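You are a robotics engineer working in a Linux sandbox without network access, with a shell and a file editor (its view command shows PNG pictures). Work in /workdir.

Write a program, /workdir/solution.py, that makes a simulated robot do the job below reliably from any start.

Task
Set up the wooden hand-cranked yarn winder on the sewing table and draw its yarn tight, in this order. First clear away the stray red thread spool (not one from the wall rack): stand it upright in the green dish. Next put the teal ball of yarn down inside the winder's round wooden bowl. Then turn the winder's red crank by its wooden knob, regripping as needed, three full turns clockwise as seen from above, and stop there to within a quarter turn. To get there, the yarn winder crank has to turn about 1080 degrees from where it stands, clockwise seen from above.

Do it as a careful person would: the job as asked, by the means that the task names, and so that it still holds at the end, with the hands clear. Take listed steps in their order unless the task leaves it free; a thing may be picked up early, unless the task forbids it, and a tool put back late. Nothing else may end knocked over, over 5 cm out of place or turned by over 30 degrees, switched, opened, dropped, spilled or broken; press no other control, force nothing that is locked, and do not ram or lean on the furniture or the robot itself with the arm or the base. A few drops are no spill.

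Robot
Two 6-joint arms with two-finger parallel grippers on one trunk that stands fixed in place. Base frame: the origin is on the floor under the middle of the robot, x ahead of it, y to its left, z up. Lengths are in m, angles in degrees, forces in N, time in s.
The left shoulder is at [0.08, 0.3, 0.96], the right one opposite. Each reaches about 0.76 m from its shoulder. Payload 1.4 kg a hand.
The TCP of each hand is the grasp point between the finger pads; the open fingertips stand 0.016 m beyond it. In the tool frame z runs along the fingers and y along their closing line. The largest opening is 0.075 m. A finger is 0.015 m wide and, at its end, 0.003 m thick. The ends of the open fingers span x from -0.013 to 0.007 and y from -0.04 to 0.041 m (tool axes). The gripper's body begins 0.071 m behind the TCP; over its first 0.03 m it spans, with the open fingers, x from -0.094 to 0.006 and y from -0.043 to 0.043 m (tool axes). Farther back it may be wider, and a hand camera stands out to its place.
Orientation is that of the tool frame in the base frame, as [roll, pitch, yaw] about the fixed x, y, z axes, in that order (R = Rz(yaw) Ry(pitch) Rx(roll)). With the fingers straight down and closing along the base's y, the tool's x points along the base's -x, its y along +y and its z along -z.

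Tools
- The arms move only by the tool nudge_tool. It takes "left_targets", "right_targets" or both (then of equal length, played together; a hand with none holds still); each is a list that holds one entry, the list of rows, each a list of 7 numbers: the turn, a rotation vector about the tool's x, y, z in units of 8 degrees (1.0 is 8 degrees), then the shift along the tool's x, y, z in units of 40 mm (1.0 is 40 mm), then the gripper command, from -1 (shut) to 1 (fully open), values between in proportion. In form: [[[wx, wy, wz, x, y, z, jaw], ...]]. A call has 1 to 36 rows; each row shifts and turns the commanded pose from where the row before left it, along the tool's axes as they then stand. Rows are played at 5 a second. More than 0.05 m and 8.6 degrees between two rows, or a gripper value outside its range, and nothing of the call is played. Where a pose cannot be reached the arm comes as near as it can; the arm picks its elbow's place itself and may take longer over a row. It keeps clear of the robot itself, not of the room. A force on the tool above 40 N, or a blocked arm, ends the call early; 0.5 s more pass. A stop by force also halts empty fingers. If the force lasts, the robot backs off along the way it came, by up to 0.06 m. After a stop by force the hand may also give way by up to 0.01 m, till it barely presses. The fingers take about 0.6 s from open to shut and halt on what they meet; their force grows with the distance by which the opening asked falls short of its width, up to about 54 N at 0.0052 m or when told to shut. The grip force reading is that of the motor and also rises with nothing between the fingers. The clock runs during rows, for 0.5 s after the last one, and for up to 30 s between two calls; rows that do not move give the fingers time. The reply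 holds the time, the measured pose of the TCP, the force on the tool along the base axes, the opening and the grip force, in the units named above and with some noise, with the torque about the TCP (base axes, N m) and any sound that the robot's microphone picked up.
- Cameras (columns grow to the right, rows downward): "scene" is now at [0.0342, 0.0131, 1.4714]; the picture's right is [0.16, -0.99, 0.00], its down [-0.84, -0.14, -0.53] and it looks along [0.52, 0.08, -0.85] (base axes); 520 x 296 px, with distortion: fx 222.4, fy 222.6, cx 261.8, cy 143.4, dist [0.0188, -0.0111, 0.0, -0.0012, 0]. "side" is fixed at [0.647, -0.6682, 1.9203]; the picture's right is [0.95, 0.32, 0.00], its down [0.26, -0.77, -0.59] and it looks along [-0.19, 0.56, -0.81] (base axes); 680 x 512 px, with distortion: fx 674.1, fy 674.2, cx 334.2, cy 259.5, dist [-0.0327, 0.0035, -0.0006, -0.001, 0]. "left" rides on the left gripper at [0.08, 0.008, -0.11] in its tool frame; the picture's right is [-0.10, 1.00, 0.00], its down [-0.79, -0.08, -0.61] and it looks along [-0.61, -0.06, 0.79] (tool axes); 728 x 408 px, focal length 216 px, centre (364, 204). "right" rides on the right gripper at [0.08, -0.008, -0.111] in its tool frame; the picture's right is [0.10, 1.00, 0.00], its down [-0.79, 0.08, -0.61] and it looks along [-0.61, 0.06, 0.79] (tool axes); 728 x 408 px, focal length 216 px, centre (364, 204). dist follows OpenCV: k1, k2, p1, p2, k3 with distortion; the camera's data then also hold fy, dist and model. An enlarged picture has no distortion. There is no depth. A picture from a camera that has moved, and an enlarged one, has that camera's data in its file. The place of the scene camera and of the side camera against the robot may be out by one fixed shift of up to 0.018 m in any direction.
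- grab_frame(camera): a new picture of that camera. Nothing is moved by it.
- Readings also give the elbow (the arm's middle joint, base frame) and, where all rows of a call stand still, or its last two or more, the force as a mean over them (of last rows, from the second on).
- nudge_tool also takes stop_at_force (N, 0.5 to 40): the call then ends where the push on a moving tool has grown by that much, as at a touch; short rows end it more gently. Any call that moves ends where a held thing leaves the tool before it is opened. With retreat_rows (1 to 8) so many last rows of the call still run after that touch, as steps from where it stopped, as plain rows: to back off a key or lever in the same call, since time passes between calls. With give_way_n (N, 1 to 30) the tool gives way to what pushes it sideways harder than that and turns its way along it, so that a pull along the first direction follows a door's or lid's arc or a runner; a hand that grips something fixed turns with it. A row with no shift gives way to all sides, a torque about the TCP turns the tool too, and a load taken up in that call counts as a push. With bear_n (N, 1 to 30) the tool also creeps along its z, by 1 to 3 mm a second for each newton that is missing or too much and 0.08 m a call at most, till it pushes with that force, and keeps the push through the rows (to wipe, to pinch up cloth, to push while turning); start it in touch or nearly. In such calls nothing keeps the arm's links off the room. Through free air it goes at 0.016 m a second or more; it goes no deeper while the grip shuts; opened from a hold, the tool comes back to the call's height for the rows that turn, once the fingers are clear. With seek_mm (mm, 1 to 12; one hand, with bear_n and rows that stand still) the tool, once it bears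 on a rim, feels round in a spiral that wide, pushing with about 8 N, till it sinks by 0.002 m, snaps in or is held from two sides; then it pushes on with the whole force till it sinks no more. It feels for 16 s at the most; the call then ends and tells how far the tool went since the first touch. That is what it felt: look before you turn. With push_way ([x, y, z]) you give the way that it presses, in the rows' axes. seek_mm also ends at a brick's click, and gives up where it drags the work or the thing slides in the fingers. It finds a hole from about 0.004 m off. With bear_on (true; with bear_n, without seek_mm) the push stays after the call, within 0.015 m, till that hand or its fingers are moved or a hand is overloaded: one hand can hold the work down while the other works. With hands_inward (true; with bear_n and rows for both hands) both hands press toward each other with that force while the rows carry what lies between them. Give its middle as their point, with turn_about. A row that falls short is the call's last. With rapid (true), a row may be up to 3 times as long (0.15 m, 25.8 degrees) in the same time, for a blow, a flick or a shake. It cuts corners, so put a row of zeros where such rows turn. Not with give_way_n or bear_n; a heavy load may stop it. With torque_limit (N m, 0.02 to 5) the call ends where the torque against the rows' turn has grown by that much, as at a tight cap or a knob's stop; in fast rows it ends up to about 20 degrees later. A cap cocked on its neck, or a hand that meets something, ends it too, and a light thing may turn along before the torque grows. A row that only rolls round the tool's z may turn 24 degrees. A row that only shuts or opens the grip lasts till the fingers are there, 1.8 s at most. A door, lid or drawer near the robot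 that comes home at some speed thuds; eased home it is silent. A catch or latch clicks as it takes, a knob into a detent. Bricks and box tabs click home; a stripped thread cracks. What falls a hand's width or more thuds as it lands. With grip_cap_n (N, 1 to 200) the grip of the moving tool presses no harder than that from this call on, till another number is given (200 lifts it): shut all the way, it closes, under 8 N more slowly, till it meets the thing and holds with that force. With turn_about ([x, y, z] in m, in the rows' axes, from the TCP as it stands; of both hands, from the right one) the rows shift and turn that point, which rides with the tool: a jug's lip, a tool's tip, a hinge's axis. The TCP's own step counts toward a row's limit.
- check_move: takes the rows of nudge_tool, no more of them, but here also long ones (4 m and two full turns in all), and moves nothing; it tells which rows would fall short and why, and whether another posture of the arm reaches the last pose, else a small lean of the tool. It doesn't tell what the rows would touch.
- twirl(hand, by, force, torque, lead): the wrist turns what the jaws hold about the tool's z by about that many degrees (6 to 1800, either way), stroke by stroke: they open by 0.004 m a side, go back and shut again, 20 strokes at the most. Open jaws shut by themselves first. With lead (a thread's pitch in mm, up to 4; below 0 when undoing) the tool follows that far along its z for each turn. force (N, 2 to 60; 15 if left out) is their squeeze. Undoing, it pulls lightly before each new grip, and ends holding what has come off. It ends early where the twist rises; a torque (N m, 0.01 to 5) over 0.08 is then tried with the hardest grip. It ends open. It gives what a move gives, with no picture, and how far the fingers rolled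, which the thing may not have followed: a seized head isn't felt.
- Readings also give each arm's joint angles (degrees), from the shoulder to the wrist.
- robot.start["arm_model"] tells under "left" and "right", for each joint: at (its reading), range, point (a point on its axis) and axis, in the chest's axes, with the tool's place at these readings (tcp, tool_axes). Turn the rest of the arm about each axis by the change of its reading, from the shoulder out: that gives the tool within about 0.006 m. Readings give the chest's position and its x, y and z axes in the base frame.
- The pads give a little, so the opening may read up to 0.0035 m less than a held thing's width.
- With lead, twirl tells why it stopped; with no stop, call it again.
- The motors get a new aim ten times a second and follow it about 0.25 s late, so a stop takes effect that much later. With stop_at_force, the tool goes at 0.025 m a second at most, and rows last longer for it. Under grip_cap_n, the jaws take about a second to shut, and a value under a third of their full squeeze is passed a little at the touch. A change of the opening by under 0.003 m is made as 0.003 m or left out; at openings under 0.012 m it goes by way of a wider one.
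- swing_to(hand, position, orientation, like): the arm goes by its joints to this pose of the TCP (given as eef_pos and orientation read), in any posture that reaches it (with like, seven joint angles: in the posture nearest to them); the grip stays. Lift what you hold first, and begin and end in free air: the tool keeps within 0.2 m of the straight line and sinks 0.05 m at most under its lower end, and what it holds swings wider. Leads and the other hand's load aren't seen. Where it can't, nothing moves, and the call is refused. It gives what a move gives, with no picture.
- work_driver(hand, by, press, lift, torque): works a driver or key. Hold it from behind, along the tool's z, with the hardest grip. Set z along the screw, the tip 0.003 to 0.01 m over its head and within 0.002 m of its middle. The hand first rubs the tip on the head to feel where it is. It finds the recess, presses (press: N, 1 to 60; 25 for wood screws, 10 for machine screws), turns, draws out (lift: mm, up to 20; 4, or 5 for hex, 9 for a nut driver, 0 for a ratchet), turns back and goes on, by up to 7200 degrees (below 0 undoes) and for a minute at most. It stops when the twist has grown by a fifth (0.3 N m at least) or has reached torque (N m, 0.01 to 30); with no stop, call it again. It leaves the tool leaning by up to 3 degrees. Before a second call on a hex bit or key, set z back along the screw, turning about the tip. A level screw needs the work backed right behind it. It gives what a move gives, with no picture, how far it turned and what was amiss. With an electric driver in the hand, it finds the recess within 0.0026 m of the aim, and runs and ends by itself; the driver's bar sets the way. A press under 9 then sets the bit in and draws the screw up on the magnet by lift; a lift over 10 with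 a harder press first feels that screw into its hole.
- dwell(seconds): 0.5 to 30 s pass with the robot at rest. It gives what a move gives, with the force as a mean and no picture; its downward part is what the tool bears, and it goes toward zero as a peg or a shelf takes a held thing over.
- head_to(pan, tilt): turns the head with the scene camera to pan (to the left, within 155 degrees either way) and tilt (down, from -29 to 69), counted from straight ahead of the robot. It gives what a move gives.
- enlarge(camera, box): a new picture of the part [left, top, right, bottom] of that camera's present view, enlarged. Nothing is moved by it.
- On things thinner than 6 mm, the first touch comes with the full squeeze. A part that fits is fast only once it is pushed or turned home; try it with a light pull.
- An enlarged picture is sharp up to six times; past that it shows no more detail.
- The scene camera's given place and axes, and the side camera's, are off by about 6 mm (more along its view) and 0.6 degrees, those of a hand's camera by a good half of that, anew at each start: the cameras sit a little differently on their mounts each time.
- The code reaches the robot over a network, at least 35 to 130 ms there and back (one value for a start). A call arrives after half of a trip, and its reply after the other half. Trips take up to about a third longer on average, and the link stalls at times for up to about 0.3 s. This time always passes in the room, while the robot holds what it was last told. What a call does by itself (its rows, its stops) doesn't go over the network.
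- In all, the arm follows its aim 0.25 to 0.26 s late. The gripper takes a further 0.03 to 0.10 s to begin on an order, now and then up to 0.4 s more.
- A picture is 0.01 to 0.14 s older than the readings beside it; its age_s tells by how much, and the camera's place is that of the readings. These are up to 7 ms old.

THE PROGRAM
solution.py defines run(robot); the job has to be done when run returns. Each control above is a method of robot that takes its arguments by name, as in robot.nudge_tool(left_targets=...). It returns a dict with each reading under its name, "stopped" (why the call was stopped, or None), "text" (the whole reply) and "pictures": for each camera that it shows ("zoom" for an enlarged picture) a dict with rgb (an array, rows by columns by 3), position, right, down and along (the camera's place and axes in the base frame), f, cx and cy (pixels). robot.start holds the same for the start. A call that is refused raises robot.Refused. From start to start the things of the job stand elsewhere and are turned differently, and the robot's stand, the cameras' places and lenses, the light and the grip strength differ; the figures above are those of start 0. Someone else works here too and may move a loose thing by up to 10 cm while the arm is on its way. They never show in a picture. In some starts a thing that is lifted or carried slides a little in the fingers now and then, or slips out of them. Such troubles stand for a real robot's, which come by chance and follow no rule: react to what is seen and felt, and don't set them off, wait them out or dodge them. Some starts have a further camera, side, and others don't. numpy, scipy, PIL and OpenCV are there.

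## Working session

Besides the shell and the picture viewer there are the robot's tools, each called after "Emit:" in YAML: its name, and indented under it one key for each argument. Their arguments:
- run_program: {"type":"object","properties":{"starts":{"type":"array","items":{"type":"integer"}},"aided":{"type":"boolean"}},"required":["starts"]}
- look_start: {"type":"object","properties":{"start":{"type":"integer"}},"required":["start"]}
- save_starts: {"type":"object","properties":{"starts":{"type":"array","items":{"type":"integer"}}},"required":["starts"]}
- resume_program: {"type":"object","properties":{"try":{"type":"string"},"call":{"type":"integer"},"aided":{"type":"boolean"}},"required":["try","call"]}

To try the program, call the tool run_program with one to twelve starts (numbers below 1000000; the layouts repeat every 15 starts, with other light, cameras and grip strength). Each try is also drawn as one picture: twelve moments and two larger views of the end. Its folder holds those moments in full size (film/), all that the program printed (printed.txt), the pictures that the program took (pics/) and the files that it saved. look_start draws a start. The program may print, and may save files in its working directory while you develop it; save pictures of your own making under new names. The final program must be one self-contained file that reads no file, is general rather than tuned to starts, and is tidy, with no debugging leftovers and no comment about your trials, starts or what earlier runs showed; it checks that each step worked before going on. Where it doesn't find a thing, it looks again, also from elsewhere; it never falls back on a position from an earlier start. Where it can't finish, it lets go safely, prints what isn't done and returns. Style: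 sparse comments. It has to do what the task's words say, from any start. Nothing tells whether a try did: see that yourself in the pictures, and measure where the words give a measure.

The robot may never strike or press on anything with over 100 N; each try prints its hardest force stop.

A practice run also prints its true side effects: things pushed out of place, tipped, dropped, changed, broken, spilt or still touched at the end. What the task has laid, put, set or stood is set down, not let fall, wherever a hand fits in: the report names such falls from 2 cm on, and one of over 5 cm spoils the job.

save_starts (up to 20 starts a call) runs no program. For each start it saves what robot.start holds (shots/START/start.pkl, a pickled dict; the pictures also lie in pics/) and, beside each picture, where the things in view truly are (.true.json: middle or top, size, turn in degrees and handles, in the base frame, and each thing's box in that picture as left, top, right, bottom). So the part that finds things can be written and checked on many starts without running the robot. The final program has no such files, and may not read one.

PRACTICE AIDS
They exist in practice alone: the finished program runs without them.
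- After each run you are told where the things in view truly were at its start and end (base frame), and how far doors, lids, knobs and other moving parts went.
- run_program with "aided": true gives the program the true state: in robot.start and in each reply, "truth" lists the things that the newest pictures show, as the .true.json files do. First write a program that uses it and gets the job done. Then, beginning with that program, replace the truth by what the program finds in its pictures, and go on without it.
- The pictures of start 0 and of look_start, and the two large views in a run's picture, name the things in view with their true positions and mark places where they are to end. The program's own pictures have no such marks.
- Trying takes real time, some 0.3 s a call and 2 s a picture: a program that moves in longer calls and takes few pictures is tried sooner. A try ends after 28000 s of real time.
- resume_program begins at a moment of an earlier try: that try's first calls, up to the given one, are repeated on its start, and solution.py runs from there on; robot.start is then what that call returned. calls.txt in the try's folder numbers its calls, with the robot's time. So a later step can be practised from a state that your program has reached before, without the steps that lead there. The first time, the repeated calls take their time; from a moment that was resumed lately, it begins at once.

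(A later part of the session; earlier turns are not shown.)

Emit:
run_program:
  starts: [105,106,107,108,109,110,111,112]
  aided: false

```text
start 105: the program ran to its end; ended at 265 s after 185 calls; force stops 0; side effects: none; picture: runs/017_start105/film.png
truly, at the start (base frame, m): thread spool middle [0.63, -0.06, 0.839], turned 90.0 degrees; button dish middle [0.301, 0.146, 0.795], turned -160.0 degrees; leftover yarn middle [0.452, -0.058, 0.809], turned 160.0 degrees; yarn bowl top [0.63, 0.055, 0.798], turned -90.0 degrees; yarn winder crank middle [0.625, -0.155, 0.82], turned to 90.0 degrees (shut 0.0, open 360.0); label maker word key middle [0.558, 0.3, 0.822], slid to -0.0 (shut 0.0, open 0.002); label maker print key middle [0.558, 0.266, 0.822], slid to -0.0 (shut 0.0, open 0.002); label maker power key middle [0.558, 0.334, 0.822], slid to -0.0 (shut 0.0, open 0.002); label maker middle [0.61, 0.3, 0.8], turned -90.0 degrees; tape cover middle [0.653, 0.3, 0.822], turned to -0.0 degrees (shut 0.0, open 100.0); winder spindle middle [0.612, 0.475, 0.823], turned to 0.0 degrees (shut 0.0, open 360.0); bobbin winder start key middle [0.575, 0.534, 0.822], slid to -0.0 (shut 0.0, open 0.002); bobbin winder middle [0.6, 0.52, 0.806], turned -90.0 degrees; yarn winder platter middle [0.63, -0.065, 0.813], turned to 270.0 degrees (shut 0.0, open 360.0); empty bobbin middle [0.54, 0.63, 0.786], turned 90.0 degrees; thread spool middle [0.737, 0.442, 0.803], turned -64.0 degrees
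truly, at the end (base frame, m): thread spool middle [0.304, 0.15, 0.807], turned 112.0 degrees; button dish middle [0.301, 0.146, 0.795], turned -160.0 degrees; leftover yarn middle [0.634, 0.053, 0.827], turned 179.0 degrees; yarn bowl top [0.63, 0.055, 0.798], turned -90.0 degrees; yarn winder crank middle [0.625, -0.155, 0.82], turned to 1175.1 degrees (shut 0.0, open 360.0); bobbin winder start key middle [0.575, 0.534, 0.822], slid to -0.0 (shut 0.0, open 0.002); label maker power key middle [0.558, 0.334, 0.822], slid to -0.0 (shut 0.0, open 0.002); empty bobbin middle [0.54, 0.63, 0.786], turned 90.0 degrees; winder spindle middle [0.612, 0.475, 0.823], turned to 0.0 degrees (shut 0.0, open 360.0); bobbin winder middle [0.6, 0.52, 0.806], turned -90.0 degrees; label maker word key middle [0.558, 0.3, 0.822], slid to -0.0 (shut 0.0, open 0.002); empty bobbin middle [0.546, 0.665, 0.786], turned 90.0 degrees; label maker print key middle [0.558, 0.266, 0.822], slid to -0.0 (shut 0.0, open 0.002); empty bobbin middle [0.552, 0.7, 0.786], turned 90.0 degrees; label maker middle [0.61, 0.3, 0.8], turned -90.0 degrees; sewing machine stitch dial middle [0.637, 0.7, 0.98], turned to 0.0 degrees (shut 0.0, open 160.0)
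truly, parts that move: yarn winder crank turns from 0 (shut) to 360 (open) degrees: 90 at the start, 90 to 1175.1 on the way, 1175.1 at the end; label maker word key slides from 0 (shut) to 2 (open) mm: -0 at the start, -0 to -0 on the way, -0 at the end; label maker print key slides from 0 (shut) to 2 (open) mm: -0 at the start, -0 to -0 on the way, -0 at the end; label maker power key slides from 0 (shut) to 2 (open) mm: -0 at the start, -0 to -0 on the way, -0 at the end; tape cover turns from 0 (shut) to 100 (open) degrees: -0 at the start, -0 to -0 on the way, -0 at the end; winder spindle turns from 0 (shut) to 360 (open) degrees: 0 at the start, 0 to 0 on the way, 0 at the end; bobbin winder start key slides from 0 (shut) to 2 (open) mm: -0 at the start, -0 to -0 on the way, -0 at the end; yarn winder platter turns from 0 (shut) to 360 (open) degrees: 270 at the start, 270 to 3525.2 on the way, 3525.2 at the end
Done.

start 106: the program ran to its end; ended at 268 s after 187 calls; force stops 0; side effects: none; picture: runs/017_start106/film.png
truly, at the start (base frame, m): thread spool middle [0.63, -0.01, 0.839], turned 90.0 degrees; button dish middle [0.446, 0.231, 0.795], turned -81.0 degrees; leftover yarn middle [0.365, -0.073, 0.809], turned 18.0 degrees; yarn bowl top [0.63, 0.105, 0.798], turned -90.0 degrees; yarn winder crank middle [0.625, -0.105, 0.82], turned to 90.0 degrees (shut 0.0, open 360.0); label maker print key middle [0.558, 0.316, 0.822], slid to -0.0 (shut 0.0, open 0.002); label maker word key middle [0.558, 0.35, 0.822], slid to -0.0 (shut 0.0, open 0.002); label maker power key middle [0.558, 0.384, 0.822], slid to -0.0 (shut 0.0, open 0.002); label maker middle [0.61, 0.35, 0.8], turned -90.0 degrees; tape cover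 middle [0.653, 0.35, 0.822], turned to -0.0 degrees (shut 0.0, open 100.0); winder spindle middle [0.612, 0.525, 0.823], turned to 0.0 degrees (shut 0.0, open 360.0); bobbin winder start key middle [0.575, 0.584, 0.822], slid to -0.0 (shut 0.0, open 0.002); bobbin winder middle [0.6, 0.57, 0.806], turned -90.0 degrees; notions drawer middle [0.442, 0.03, 0.633], slid to 0.0 (shut 0.0, open 0.368); yarn winder platter middle [0.63, -0.015, 0.813], turned to 270.0 degrees (shut 0.0, open 360.0); thread spool middle [0.737, 0.492, 0.803], turned -64.0 degrees
truly, at the end (base frame, m): thread spool middle [0.45, 0.233, 0.807], turned 123.0 degrees; button dish middle [0.446, 0.231, 0.795], turned -81.0 degrees; leftover yarn middle [0.633, 0.104, 0.827], turned 50.0 degrees; yarn bowl top [0.63, 0.105, 0.798], turned -90.0 degrees; yarn winder crank middle [0.625, -0.105, 0.82], turned to 1167.8 degrees (shut 0.0, open 360.0); label maker power key middle [0.558, 0.384, 0.822], slid to -0.0 (shut 0.0, open 0.002); label maker word key middle [0.558, 0.35, 0.822], slid to -0.0 (shut 0.0, open 0.002); bobbin winder start key middle [0.575, 0.584, 0.822], slid to -0.0 (shut 0.0, open 0.002); label maker print key middle [0.558, 0.316, 0.822], slid to -0.0 (shut 0.0, open 0.002); winder spindle middle [0.612, 0.525, 0.823], turned to 0.0 degrees (shut 0.0, open 360.0); bobbin winder middle [0.6, 0.57, 0.806], turned -90.0 degrees; empty bobbin middle [0.54, 0.68, 0.786], turned 90.0 degrees; label maker middle [0.61, 0.35, 0.8], turned -90.0 degrees; empty bobbin middle [0.546, 0.715, 0.786], turned 90.0 degrees; tape cover middle [0.653, 0.35, 0.822], turned to -0.0 degrees (shut 0.0, open 100.0); empty bobbin middle [0.552, 0.75, 0.786], turned 90.0 degrees
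truly, parts that move: yarn winder crank turns from 0 (shut) to 360 (open) degrees: 90 at the start, 90 to 1167.8 on the way, 1167.8 at the end; label maker print key slides from 0 (shut) to 2 (open) mm: -0 at the start, -0 to -0 on the way, -0 at the end; label maker word key slides from 0 (shut) to 2 (open) mm: -0 at the start, -0 to -0 on the way, -0 at the end; label maker power key slides from 0 (shut) to 2 (open) mm: -0 at the start, -0 to -0 on the way, -0 at the end; tape cover turns from 0 (shut) to 100 (open) degrees: -0 at the start, -0 to -0 on the way, -0 at the end; winder spindle turns from 0 (shut) to 360 (open) degrees: 0 at the start, 0 to 0 on the way, 0 at the end; bobbin winder start key slides from 0 (shut) to 2 (open) mm: -0 at the start, -0 to -0 on the way, -0 at the end; notions drawer slides from 0 (shut) to 368 (open) mm: 0 at the start, 0 to 0 on the way, 0 at the end
Done.

start 107: the program ran to its end; ended at 283 s after 190 calls; force stops 0; side effects: none; picture: runs/017_start107/film.png
truly, at the start (base frame, m): thread spool middle [0.63, 0.04, 0.839], turned 90.0 degrees; button dish middle [0.452, 0.233, 0.795], turned -163.0 degrees; leftover yarn middle [0.464, 0.018, 0.809], turned 128.0 degrees; yarn bowl top [0.63, 0.155, 0.798], turned -90.0 degrees; yarn winder crank middle [0.625, -0.055, 0.82], turned to 90.0 degrees (shut 0.0, open 360.0); label maker print key middle [0.558, 0.366, 0.822], slid to -0.0 (shut 0.0, open 0.002); label maker word key middle [0.558, 0.4, 0.822], slid to -0.0 (shut 0.0, open 0.002); label maker power key middle [0.558, 0.434, 0.822], slid to -0.0 (shut 0.0, open 0.002); label maker middle [0.61, 0.4, 0.8], turned -90.0 degrees; tape cover middle [0.653, 0.4, 0.822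], turned to -0.0 degrees (shut 0.0, open 100.0); notions drawer middle [0.442, 0.08, 0.633], slid to 0.0 (shut 0.0, open 0.368); winder spindle middle [0.612, 0.575, 0.823], turned to 0.0 degrees (shut 0.0, open 360.0); yarn winder platter middle [0.63, 0.035, 0.813], turned to 270.0 degrees (shut 0.0, open 360.0); bobbin winder start key middle [0.575, 0.634, 0.822], slid to -0.0 (shut 0.0, open 0.002); bobbin winder middle [0.6, 0.62, 0.806], turned -90.0 degrees; thread spool middle [0.737, 0.542, 0.803], turned -64.0 degrees
truly, at the end (base frame, m): thread spool middle [0.452, 0.233, 0.807], turned 96.0 degrees; button dish middle [0.452, 0.233, 0.795], turned -163.0 degrees; leftover yarn middle [0.627, 0.157, 0.827], turned 149.0 degrees; yarn bowl top [0.63, 0.155, 0.798], turned -90.0 degrees; yarn winder crank middle [0.625, -0.055, 0.82], turned to 1175.3 degrees (shut 0.0, open 360.0); label maker power key middle [0.558, 0.434, 0.822], slid to -0.0 (shut 0.0, open 0.002); label maker word key middle [0.558, 0.4, 0.822], slid to -0.0 (shut 0.0, open 0.002); label maker print key middle [0.558, 0.366, 0.822], slid to -0.0 (shut 0.0, open 0.002); bobbin winder start key middle [0.575, 0.634, 0.822], slid to -0.0 (shut 0.0, open 0.002); winder spindle middle [0.612, 0.575, 0.823], turned to 0.0 degrees (shut 0.0, open 360.0); label maker middle [0.61, 0.4, 0.8], turned -90.0 degrees; bobbin winder middle [0.6, 0.62, 0.806], turned -90.0 degrees; empty bobbin middle [0.54, 0.73, 0.786], turned 90.0 degrees; tape cover middle [0.653, 0.4, 0.822], turned to -0.0 degrees (shut 0.0, open 100.0); empty bobbin middle [0.546, 0.765, 0.786], turned 90.0 degrees; empty bobbin middle [0.552, 0.8, 0.786], turned 90.0 degrees
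truly, parts that move: yarn winder crank turns from 0 (shut) to 360 (open) degrees: 90 at the start, 89.9 to 1175.3 on the way, 1175.3 at the end; label maker print key slides from 0 (shut) to 2 (open) mm: -0 at the start, -0 to -0 on the way, -0 at the end; label maker word key slides from 0 (shut) to 2 (open) mm: -0 at the start, -0 to -0 on the way, -0 at the end; label maker power key slides from 0 (shut) to 2 (open) mm: -0 at the start, -0 to -0 on the way, -0 at the end; tape cover turns from 0 (shut) to 100 (open) degrees: -0 at the start, -0 to -0 on the way, -0 at the end; notions drawer slides from 0 (shut) to 368 (open) mm: 0 at the start, 0 to 0 on the way, 0 at the end; winder spindle turns from 0 (shut) to 360 (open) degrees: 0 at the start, 0 to 0 on the way, 0 at the end; yarn winder platter turns from 0 (shut) to 360 (open) degrees: 270 at the start, 269.8 to 3526 on the way, 3526 at the end
Done.

start 108: the program ran to its end; ended at 394 s after 255 calls; force stops 0; side effects: work spool tipped; picture: runs/017_start108/film.png
truly, at the start (base frame, m): thread spool middle [0.63, -0.01, 0.839], turned 90.0 degrees; button dish middle [0.312, 0.161, 0.795], turned -5.0 degrees; leftover yarn middle [0.473, 0.006, 0.809], turned -37.0 degrees; yarn bowl top [0.63, 0.105, 0.798], turned -90.0 degrees; yarn winder crank middle [0.625, -0.105, 0.82], turned to 90.0 degrees (shut 0.0, open 360.0); label maker print key middle [0.558, 0.316, 0.822], slid to -0.0 (shut 0.0, open 0.002); label maker word key middle [0.558, 0.35, 0.822], slid to -0.0 (shut 0.0, open 0.002); label maker power key middle [0.558, 0.384, 0.822], slid to -0.0 (shut 0.0, open 0.002); label maker middle [0.61, 0.35, 0.8], turned -90.0 degrees; tape cover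 middle [0.653, 0.35, 0.822], turned to -0.0 degrees (shut 0.0, open 100.0); winder spindle middle [0.612, 0.525, 0.823], turned to 0.0 degrees (shut 0.0, open 360.0); bobbin winder start key middle [0.575, 0.584, 0.822], slid to -0.0 (shut 0.0, open 0.002); bobbin winder middle [0.6, 0.57, 0.806], turned -90.0 degrees; notions drawer middle [0.442, 0.03, 0.633], slid to 0.0 (shut 0.0, open 0.368); yarn winder platter middle [0.63, -0.015, 0.813], turned to 270.0 degrees (shut 0.0, open 360.0); thread spool middle [0.737, 0.492, 0.803], turned -64.0 degrees
truly, at the end (base frame, m): thread spool middle [0.308, 0.155, 0.807], turned -84.0 degrees; button dish middle [0.312, 0.161, 0.795], turned -5.0 degrees; leftover yarn middle [0.633, 0.104, 0.827], turned -15.0 degrees; yarn bowl top [0.63, 0.105, 0.798], turned -90.0 degrees; yarn winder crank middle [0.625, -0.105, 0.82], turned to 1167.6 degrees (shut 0.0, open 360.0); label maker power key middle [0.558, 0.384, 0.822], slid to -0.0 (shut 0.0, open 0.002); label maker word key middle [0.558, 0.35, 0.822], slid to -0.0 (shut 0.0, open 0.002); bobbin winder start key middle [0.575, 0.584, 0.822], slid to -0.0 (shut 0.0, open 0.002); label maker print key middle [0.558, 0.316, 0.822], slid to -0.0 (shut 0.0, open 0.002); winder spindle middle [0.612, 0.525, 0.823], turned to 0.0 degrees (shut 0.0, open 360.0); bobbin winder middle [0.6, 0.57, 0.806], turned -90.0 degrees; empty bobbin middle [0.54, 0.68, 0.786], turned 90.0 degrees; label maker middle [0.61, 0.35, 0.8], turned -90.0 degrees; empty bobbin middle [0.546, 0.715, 0.786], turned 90.0 degrees; tape cover middle [0.653, 0.35, 0.822], turned to -0.0 degrees (shut 0.0, open 100.0); empty bobbin middle [0.552, 0.75, 0.786], turned 90.0 degrees
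truly, parts that move: yarn winder crank turns from 0 (shut) to 360 (open) degrees: 90 at the start, 90 to 1167.6 on the way, 1167.6 at the end; label maker print key slides from 0 (shut) to 2 (open) mm: -0 at the start, -0 to -0 on the way, -0 at the end; label maker word key slides from 0 (shut) to 2 (open) mm: -0 at the start, -0 to -0 on the way, -0 at the end; label maker power key slides from 0 (shut) to 2 (open) mm: -0 at the start, -0 to -0 on the way, -0 at the end; tape cover turns from 0 (shut) to 100 (open) degrees: -0 at the start, -0 to -0 on the way, -0 at the end; winder spindle turns from 0 (shut) to 360 (open) degrees: 0 at the start, 0 to 0 on the way, 0 at the end; bobbin winder start key slides from 0 (shut) to 2 (open) mm: -0 at the start, -0 to -0 on the way, -0 at the end; notions drawer slides from 0 (shut) to 368 (open) mm: 0 at the start, 0 to 0 on the way, 0 at the end
Trouble: the right arm stopped: stopped in row 7 (right hand): the held thing left the tool; the commanded pose is now the measured one
Trouble: the right arm stopped: out of reach
Trouble: the right arm stopped: out of reach
Trouble: the right arm stopped: out of reach
Trouble: the right arm stopped: out of reach
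Trouble: the right arm stopped: out of reach
Trouble: the right arm stopped: out of reach
Done.

start 109: the program ran to its end; ended at 269 s after 185 calls; force stops 0; side effects: none; picture: runs/017_start109/film.png
truly, at the start (base frame, m): thread spool middle [0.63, -0.01, 0.839], turned 90.0 degrees; button dish middle [0.288, 0.231, 0.795], turned 13.0 degrees; leftover yarn middle [0.41, 0.085, 0.809], turned -82.0 degrees; yarn bowl top [0.63, 0.105, 0.798], turned -90.0 degrees; yarn winder crank middle [0.625, -0.105, 0.82], turned to 90.0 degrees (shut 0.0, open 360.0); label maker print key middle [0.558, 0.316, 0.822], slid to -0.0 (shut 0.0, open 0.002); label maker word key middle [0.558, 0.35, 0.822], slid to -0.0 (shut 0.0, open 0.002); label maker power key middle [0.558, 0.384, 0.822], slid to -0.0 (shut 0.0, open 0.002); label maker middle [0.61, 0.35, 0.8], turned -90.0 degrees; tape cover middle [0.653, 0.35, 0.822], turned to -0.0 degrees (shut 0.0, open 100.0); winder spindle middle [0.612, 0.525, 0.823], turned to 0.0 degrees (shut 0.0, open 360.0); bobbin winder start key middle [0.575, 0.584, 0.822], slid to -0.0 (shut 0.0, open 0.002); bobbin winder middle [0.6, 0.57, 0.806], turned -90.0 degrees; notions drawer middle [0.442, 0.03, 0.633], slid to 0.0 (shut 0.0, open 0.368); yarn winder platter middle [0.63, -0.015, 0.813], turned to 270.0 degrees (shut 0.0, open 360.0); thread spool middle [0.737, 0.492, 0.803], turned -64.0 degrees
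truly, at the end (base frame, m): thread spool middle [0.29, 0.234, 0.807], turned 136.0 degrees; button dish middle [0.288, 0.231, 0.795], turned 13.0 degrees; leftover yarn middle [0.633, 0.105, 0.827], turned -86.0 degrees; yarn bowl top [0.63, 0.105, 0.798], turned -90.0 degrees; yarn winder crank middle [0.625, -0.105, 0.82], turned to 1167.6 degrees (shut 0.0, open 360.0); label maker power key middle [0.558, 0.384, 0.822], slid to -0.0 (shut 0.0, open 0.002); label maker word key middle [0.558, 0.35, 0.822], slid to -0.0 (shut 0.0, open 0.002); bobbin winder start key middle [0.575, 0.584, 0.822], slid to -0.0 (shut 0.0, open 0.002); label maker print key middle [0.558, 0.316, 0.822], slid to -0.0 (shut 0.0, open 0.002); winder spindle middle [0.612, 0.525, 0.823], turned to 0.0 degrees (shut 0.0, open 360.0); bobbin winder middle [0.6, 0.57, 0.806], turned -90.0 degrees; empty bobbin middle [0.54, 0.68, 0.786], turned 90.0 degrees; label maker middle [0.61, 0.35, 0.8], turned -90.0 degrees; empty bobbin middle [0.546, 0.715, 0.786], turned 90.0 degrees; tape cover middle [0.653, 0.35, 0.822], turned to -0.0 degrees (shut 0.0, open 100.0); empty bobbin middle [0.552, 0.75, 0.786], turned 90.0 degrees
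truly, parts that move: yarn winder crank turns from 0 (shut) to 360 (open) degrees: 90 at the start, 90 to 1167.6 on the way, 1167.6 at the end; label maker print key slides from 0 (shut) to 2 (open) mm: -0 at the start, -0 to -0 on the way, -0 at the end; label maker word key slides from 0 (shut) to 2 (open) mm: -0 at the start, -0 to -0 on the way, -0 at the end; label maker power key slides from 0 (shut) to 2 (open) mm: -0 at the start, -0 to -0 on the way, -0 at the end; tape cover turns from 0 (shut) to 100 (open) degrees: -0 at the start, -0 to -0 on the way, -0 at the end; winder spindle turns from 0 (shut) to 360 (open) degrees: 0 at the start, 0 to 0 on the way, 0 at the end; bobbin winder start key slides from 0 (shut) to 2 (open) mm: -0 at the start, -0 to -0 on the way, -0 at the end; notions drawer slides from 0 (shut) to 368 (open) mm: 0 at the start, 0 to 0 on the way, 0 at the end
Done.

start 110: the program ran to its end; ended at 285 s after 189 calls; force stops 0; side effects: none; picture: runs/017_start110/film.png
truly, at the start (base frame, m): thread spool middle [0.63, -0.06, 0.839], turned 90.0 degrees; button dish middle [0.379, 0.124, 0.795], turned -5.0 degrees; leftover yarn middle [0.375, -0.105, 0.809], turned 25.0 degrees; yarn bowl top [0.63, 0.055, 0.798], turned -90.0 degrees; yarn winder crank middle [0.625, -0.155, 0.82], turned to 90.0 degrees (shut 0.0, open 360.0); label maker word key middle [0.558, 0.3, 0.822], slid to -0.0 (shut 0.0, open 0.002); label maker print key middle [0.558, 0.266, 0.822], slid to -0.0 (shut 0.0, open 0.002); label maker power key middle [0.558, 0.334, 0.822], slid to -0.0 (shut 0.0, open 0.002); label maker middle [0.61, 0.3, 0.8], turned -90.0 degrees; tape cover middle [0.653, 0.3, 0.822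], turned to -0.0 degrees (shut 0.0, open 100.0); winder spindle middle [0.612, 0.475, 0.823], turned to 0.0 degrees (shut 0.0, open 360.0); bobbin winder start key middle [0.575, 0.534, 0.822], slid to -0.0 (shut 0.0, open 0.002); bobbin winder middle [0.6, 0.52, 0.806], turned -90.0 degrees; yarn winder platter middle [0.63, -0.065, 0.813], turned to 270.0 degrees (shut 0.0, open 360.0); empty bobbin middle [0.54, 0.63, 0.786], turned 90.0 degrees; notions drawer middle [0.442, -0.02, 0.633], slid to 0.0 (shut 0.0, open 0.368)
truly, at the end (base frame, m): thread spool middle [0.381, 0.126, 0.807], turned 124.0 degrees; button dish middle [0.379, 0.124, 0.795], turned -5.0 degrees; leftover yarn middle [0.638, 0.054, 0.827], turned 54.0 degrees; yarn bowl top [0.63, 0.055, 0.798], turned -90.0 degrees; yarn winder crank middle [0.625, -0.155, 0.82], turned to 1174.4 degrees (shut 0.0, open 360.0); bobbin winder start key middle [0.575, 0.534, 0.822], slid to -0.0 (shut 0.0, open 0.002); label maker power key middle [0.558, 0.334, 0.822], slid to -0.0 (shut 0.0, open 0.002); empty bobbin middle [0.54, 0.63, 0.786], turned 90.0 degrees; winder spindle middle [0.612, 0.475, 0.823], turned to 0.0 degrees (shut 0.0, open 360.0); label maker word key middle [0.558, 0.3, 0.822], slid to -0.0 (shut 0.0, open 0.002); bobbin winder middle [0.6, 0.52, 0.806], turned -90.0 degrees; empty bobbin middle [0.546, 0.665, 0.786], turned 90.0 degrees; label maker print key middle [0.558, 0.266, 0.822], slid to -0.0 (shut 0.0, open 0.002); empty bobbin middle [0.552, 0.7, 0.786], turned 90.0 degrees; label maker middle [0.61, 0.3, 0.8], turned -90.0 degrees; sewing machine stitch dial middle [0.637, 0.7, 0.98], turned to 0.0 degrees (shut 0.0, open 160.0)
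truly, parts that move: yarn winder crank turns from 0 (shut) to 360 (open) degrees: 90 at the start, 89.7 to 1174.4 on the way, 1174.4 at the end; label maker word key slides from 0 (shut) to 2 (open) mm: -0 at the start, -0 to -0 on the way, -0 at the end; label maker print key slides from 0 (shut) to 2 (open) mm: -0 at the start, -0 to -0 on the way, -0 at the end; label maker power key slides from 0 (shut) to 2 (open) mm: -0 at the start, -0 to -0 on the way, -0 at the end; tape cover turns from 0 (shut) to 100 (open) degrees: -0 at the start, -0 to -0 on the way, -0 at the end; winder spindle turns from 0 (shut) to 360 (open) degrees: 0 at the start, 0 to 0 on the way, 0 at the end; bobbin winder start key slides from 0 (shut) to 2 (open) mm: -0 at the start, -0 to -0 on the way, -0 at the end; yarn winder platter turns from 0 (shut) to 360 (open) degrees: 270 at the start, 269.1 to 3523.2 on the way, 3523.2 at the end
Done.

start 111: the program ran to its end; ended at 287 s after 191 calls; force stops 0; side effects: none; picture: runs/017_start111/film.png
truly, at the start (base frame, m): thread spool middle [0.63, 0.04, 0.839], turned 90.0 degrees; button dish middle [0.453, 0.235, 0.795], turned -71.0 degrees; leftover yarn middle [0.425, 0.065, 0.809], turned 99.0 degrees; yarn bowl top [0.63, 0.155, 0.798], turned -90.0 degrees; yarn winder crank middle [0.625, -0.055, 0.82], turned to 90.0 degrees (shut 0.0, open 360.0); label maker print key middle [0.558, 0.366, 0.822], slid to -0.0 (shut 0.0, open 0.002); label maker word key middle [0.558, 0.4, 0.822], slid to -0.0 (shut 0.0, open 0.002); label maker power key middle [0.558, 0.434, 0.822], slid to -0.0 (shut 0.0, open 0.002); label maker middle [0.61, 0.4, 0.8], turned -90.0 degrees; tape cover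 middle [0.653, 0.4, 0.822], turned to -0.0 degrees (shut 0.0, open 100.0); notions drawer middle [0.442, 0.08, 0.633], slid to 0.0 (shut 0.0, open 0.368); winder spindle middle [0.612, 0.575, 0.823], turned to 0.0 degrees (shut 0.0, open 360.0); yarn winder platter middle [0.63, 0.035, 0.813], turned to 270.0 degrees (shut 0.0, open 360.0); bobbin winder start key middle [0.575, 0.634, 0.822], slid to -0.0 (shut 0.0, open 0.002); bobbin winder middle [0.6, 0.62, 0.806], turned -90.0 degrees; thread spool middle [0.737, 0.542, 0.803], turned -64.0 degrees
truly, at the end (base frame, m): thread spool middle [0.46, 0.233, 0.807], turned 75.0 degrees; button dish middle [0.453, 0.235, 0.795], turned -71.0 degrees; leftover yarn middle [0.632, 0.154, 0.827], turned 131.0 degrees; yarn bowl top [0.63, 0.155, 0.798], turned -90.0 degrees; yarn winder crank middle [0.625, -0.055, 0.82], turned to 1170.4 degrees (shut 0.0, open 360.0); label maker power key middle [0.558, 0.434, 0.822], slid to -0.0 (shut 0.0, open 0.002); label maker word key middle [0.558, 0.4, 0.822], slid to -0.0 (shut 0.0, open 0.002); label maker print key middle [0.558, 0.366, 0.822], slid to -0.0 (shut 0.0, open 0.002); bobbin winder start key middle [0.575, 0.634, 0.822], slid to -0.0 (shut 0.0, open 0.002); winder spindle middle [0.612, 0.575, 0.823], turned to 0.0 degrees (shut 0.0, open 360.0); label maker middle [0.61, 0.4, 0.8], turned -90.0 degrees; bobbin winder middle [0.6, 0.62, 0.806], turned -90.0 degrees; tape cover middle [0.653, 0.4, 0.822], turned to -0.0 degrees (shut 0.0, open 100.0); empty bobbin middle [0.54, 0.73, 0.786], turned 90.0 degrees; empty bobbin middle [0.546, 0.765, 0.786], turned 90.0 degrees
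truly, parts that move: yarn winder crank turns from 0 (shut) to 360 (open) degrees: 90 at the start, 90 to 1170.4 on the way, 1170.4 at the end; label maker print key slides from 0 (shut) to 2 (open) mm: -0 at the start, -0 to -0 on the way, -0 at the end; label maker word key slides from 0 (shut) to 2 (open) mm: -0 at the start, -0 to -0 on the way, -0 at the end; label maker power key slides from 0 (shut) to 2 (open) mm: -0 at the start, -0 to -0 on the way, -0 at the end; tape cover turns from 0 (shut) to 100 (open) degrees: -0 at the start, -0 to -0 on the way, -0 at the end; notions drawer slides from 0 (shut) to 368 (open) mm: 0 at the start, 0 to 0 on the way, 0 at the end; winder spindle turns from 0 (shut) to 360 (open) degrees: 0 at the start, 0 to 0 on the way, 0 at the end; yarn winder platter turns from 0 (shut) to 360 (open) degrees: 270 at the start, 270 to 3511.2 on the way, 3511.2 at the end
Done.

start 112: the program ran to its end; ended at 277 s after 187 calls; force stops 0; side effects: none; picture: runs/017_start112/film.png
truly, at the start (base frame, m): thread spool middle [0.63, -0.01, 0.839], turned 90.0 degrees; button dish middle [0.451, 0.187, 0.795], turned -125.0 degrees; leftover yarn middle [0.459, -0.065, 0.809], turned -141.0 degrees; yarn bowl top [0.63, 0.105, 0.798], turned -90.0 degrees; yarn winder crank middle [0.625, -0.105, 0.82], turned to 90.0 degrees (shut 0.0, open 360.0); label maker print key middle [0.558, 0.316, 0.822], slid to -0.0 (shut 0.0, open 0.002); label maker word key middle [0.558, 0.35, 0.822], slid to -0.0 (shut 0.0, open 0.002); label maker power key middle [0.558, 0.384, 0.822], slid to -0.0 (shut 0.0, open 0.002); label maker middle [0.61, 0.35, 0.8], turned -90.0 degrees; tape cover middle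 [0.653, 0.35, 0.822], turned to -0.0 degrees (shut 0.0, open 100.0); winder spindle middle [0.612, 0.525, 0.823], turned to 0.0 degrees (shut 0.0, open 360.0); bobbin winder start key middle [0.575, 0.584, 0.822], slid to -0.0 (shut 0.0, open 0.002); bobbin winder middle [0.6, 0.57, 0.806], turned -90.0 degrees; notions drawer middle [0.442, 0.03, 0.633], slid to 0.0 (shut 0.0, open 0.368); yarn winder platter middle [0.63, -0.015, 0.813], turned to 270.0 degrees (shut 0.0, open 360.0); thread spool middle [0.737, 0.492, 0.803], turned -64.0 degrees
truly, at the end (base frame, m): thread spool middle [0.452, 0.19, 0.807], turned 96.0 degrees; button dish middle [0.451, 0.187, 0.795], turned -125.0 degrees; leftover yarn middle [0.628, 0.106, 0.827], turned -118.0 degrees; yarn bowl top [0.63, 0.105, 0.798], turned -90.0 degrees; yarn winder crank middle [0.625, -0.105, 0.82], turned to 1174.9 degrees (shut 0.0, open 360.0); label maker power key middle [0.558, 0.384, 0.822], slid to -0.0 (shut 0.0, open 0.002); label maker word key middle [0.558, 0.35, 0.822], slid to -0.0 (shut 0.0, open 0.002); bobbin winder start key middle [0.575, 0.584, 0.822], slid to -0.0 (shut 0.0, open 0.002); label maker print key middle [0.558, 0.316, 0.822], slid to -0.0 (shut 0.0, open 0.002); winder spindle middle [0.612, 0.525, 0.823], turned to 0.0 degrees (shut 0.0, open 360.0); bobbin winder middle [0.6, 0.57, 0.806], turned -90.0 degrees; empty bobbin middle [0.54, 0.68, 0.786], turned 90.0 degrees; label maker middle [0.61, 0.35, 0.8], turned -90.0 degrees; empty bobbin middle [0.546, 0.715, 0.786], turned 90.0 degrees; tape cover middle [0.653, 0.35, 0.822], turned to -0.0 degrees (shut 0.0, open 100.0); empty bobbin middle [0.552, 0.75, 0.786], turned 90.0 degrees
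truly, parts that move: yarn winder crank turns from 0 (shut) to 360 (open) degrees: 90 at the start, 90 to 1174.9 on the way, 1174.9 at the end; label maker print key slides from 0 (shut) to 2 (open) mm: -0 at the start, -0 to -0 on the way, -0 at the end; label maker word key slides from 0 (shut) to 2 (open) mm: -0 at the start, -0 to -0 on the way, -0 at the end; label maker power key slides from 0 (shut) to 2 (open) mm: -0 at the start, -0 to -0 on the way, -0 at the end; tape cover turns from 0 (shut) to 100 (open) degrees: -0 at the start, -0 to -0 on the way, -0 at the end; winder spindle turns from 0 (shut) to 360 (open) degrees: 0 at the start, 0 to 0 on the way, 0 at the end; bobbin winder start key slides from 0 (shut) to 2 (open) mm: -0 at the start, -0 to -0 on the way, -0 at the end; notions drawer slides from 0 (shut) to 368 (open) mm: 0 at the start, 0 to 0 on the way, 0 at the end
Done.
```

```bash
cd /workdir && ls runs/017_start108 runs/017_start108/film && sed -n 20,150p runs/017_start108/calls.txt | cut -c1-200
```

```text
runs/017_start108:
calls.txt
film
film.png
pics
printed.txt
solution.py

runs/017_start108/film:
00_0s.png
01_20s.png
02_43s.png
03_71s.png
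04_99s.png
05_118s.png
06_153s.png
07_182s.png
08_226s.png
09_279s.png
10_328s.png
11_394s.png
20 20.9 s nudge_tool
21 21.0 s enlarge
22 22.3 s nudge_tool
23 22.4 s enlarge
24 23.3 s nudge_tool
25 24.1 s nudge_tool
26 25.0 s nudge_tool
27 28.0 s nudge_tool
28 29.4 s nudge_tool
29 30.9 s nudge_tool
30 31.0 s enlarge
31 33.6 s nudge_tool
32 35.1 s nudge_tool
33 36.9 s nudge_tool
34 43.2 s nudge_tool
35 43.3 s enlarge
36 43.5 s enlarge
37 43.7 s enlarge
38 43.9 s enlarge
39 44.0 s enlarge
40 54.3 s nudge_tool
41 54.4 s enlarge
42 56.0 s nudge_tool
43 56.8 s nudge_tool
44 56.9 s enlarge
45 58.2 s nudge_tool
46 59.0 s nudge_tool
47 59.9 s nudge_tool
48 60.0 s enlarge
49 61.2 s nudge_tool
50 62.1 s nudge_tool
51 63.0 s nudge_tool
52 65.8 s nudge_tool
53 67.3 s nudge_tool
54 68.7 s nudge_tool
55 68.8 s enlarge
56 71.3 s nudge_tool
57 72.8 s nudge_tool
58 74.9 s nudge_tool
59 76.3 s nudge_tool
60 78.2 s nudge_tool
61 79.6 s nudge_tool
62 81.9 s nudge_tool
63 83.3 s nudge_tool
64 85.4 s nudge_tool
65 86.8 s nudge_tool
66 88.9 s nudge_tool
67 90.4 s nudge_tool
68 99.0 s nudge_tool
69 103.2 s nudge_tool
70 103.4 s enlarge
71 104.9 s nudge_tool
72 105.7 s nudge_tool
73 106.7 s nudge_tool
74 107.6 s nudge_tool
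75 108.4 s nudge_tool
76 109.2 s nudge_tool
77 110.8 s nudge_tool
78 113.1 s nudge_tool
79 117.7 s nudge_tool
80 117.8 s enlarge
81 118.0 s enlarge
82 118.2 s enlarge
83 118.4 s enlarge
84 118.6 s enlarge
85 124.7 s nudge_tool
86 124.8 s enlarge
87 126.8 s nudge_tool
88 127.7 s nudge_tool
89 127.8 s enlarge
90 129.1 s nudge_tool
91 129.2 s enlarge
92 130.4 s nudge_tool
93 133.3 s nudge_tool
94 134.7 s nudge_tool
95 136.1 s nudge_tool
96 136.2 s enlarge
97 144.4 s nudge_tool
98 145.7 s nudge_tool
99 145.8 s enlarge
100 145.9 s enlarge
101 147.4 s nudge_tool
102 148.3 s nudge_tool
103 148.4 s enlarge
104 148.6 s enlarge
105 149.9 s nudge_tool
106 150.7 s nudge_tool
107 151.5 s nudge_tool
108 151.7 s enlarge
109 152.5 s nudge_tool
110 154.2 s nudge_tool
111 156.4 s nudge_tool
112 162.8 s nudge_tool
113 162.9 s enlarge
114 163.1 s enlarge
115 163.4 s enlarge
116 163.6 s enlarge
117 163.8 s enlarge
118 164.0 s enlarge
119 169.7 s nudge_tool
120 169.8 s enlarge
121 169.9 s enlarge
122 171.7 s nudge_tool
123 172.5 s nudge_tool
124 173.3 s nudge_tool
125 173.5 s enlarge
126 174.5 s nudge_tool
127 175.4 s nudge_tool
128 176.2 s nudge_tool
129 176.3 s enlarge
130 177.6 s nudge_tool
131 178.4 s nudge_tool
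132 179.3 s nudge_tool
133 179.4 s enlarge
134 182.1 s nudge_tool
135 183.5 s nudge_tool
136 184.9 s nudge_tool
137 185.0 s enlarge
138 188.7 s nudge_tool
139 188.8 s enlarge
140 189.0 s enlarge
141 190.3 s nudge_tool
142 190.4 s enlarge
143 190.6 s enlarge
144 191.9 s nudge_tool
145 192.7 s nudge_tool
146 192.8 s enlarge
147 193.7 s nudge_tool
148 194.6 s nudge_tool
149 196.3 s nudge_tool
150 198.5 s nudge_tool
```

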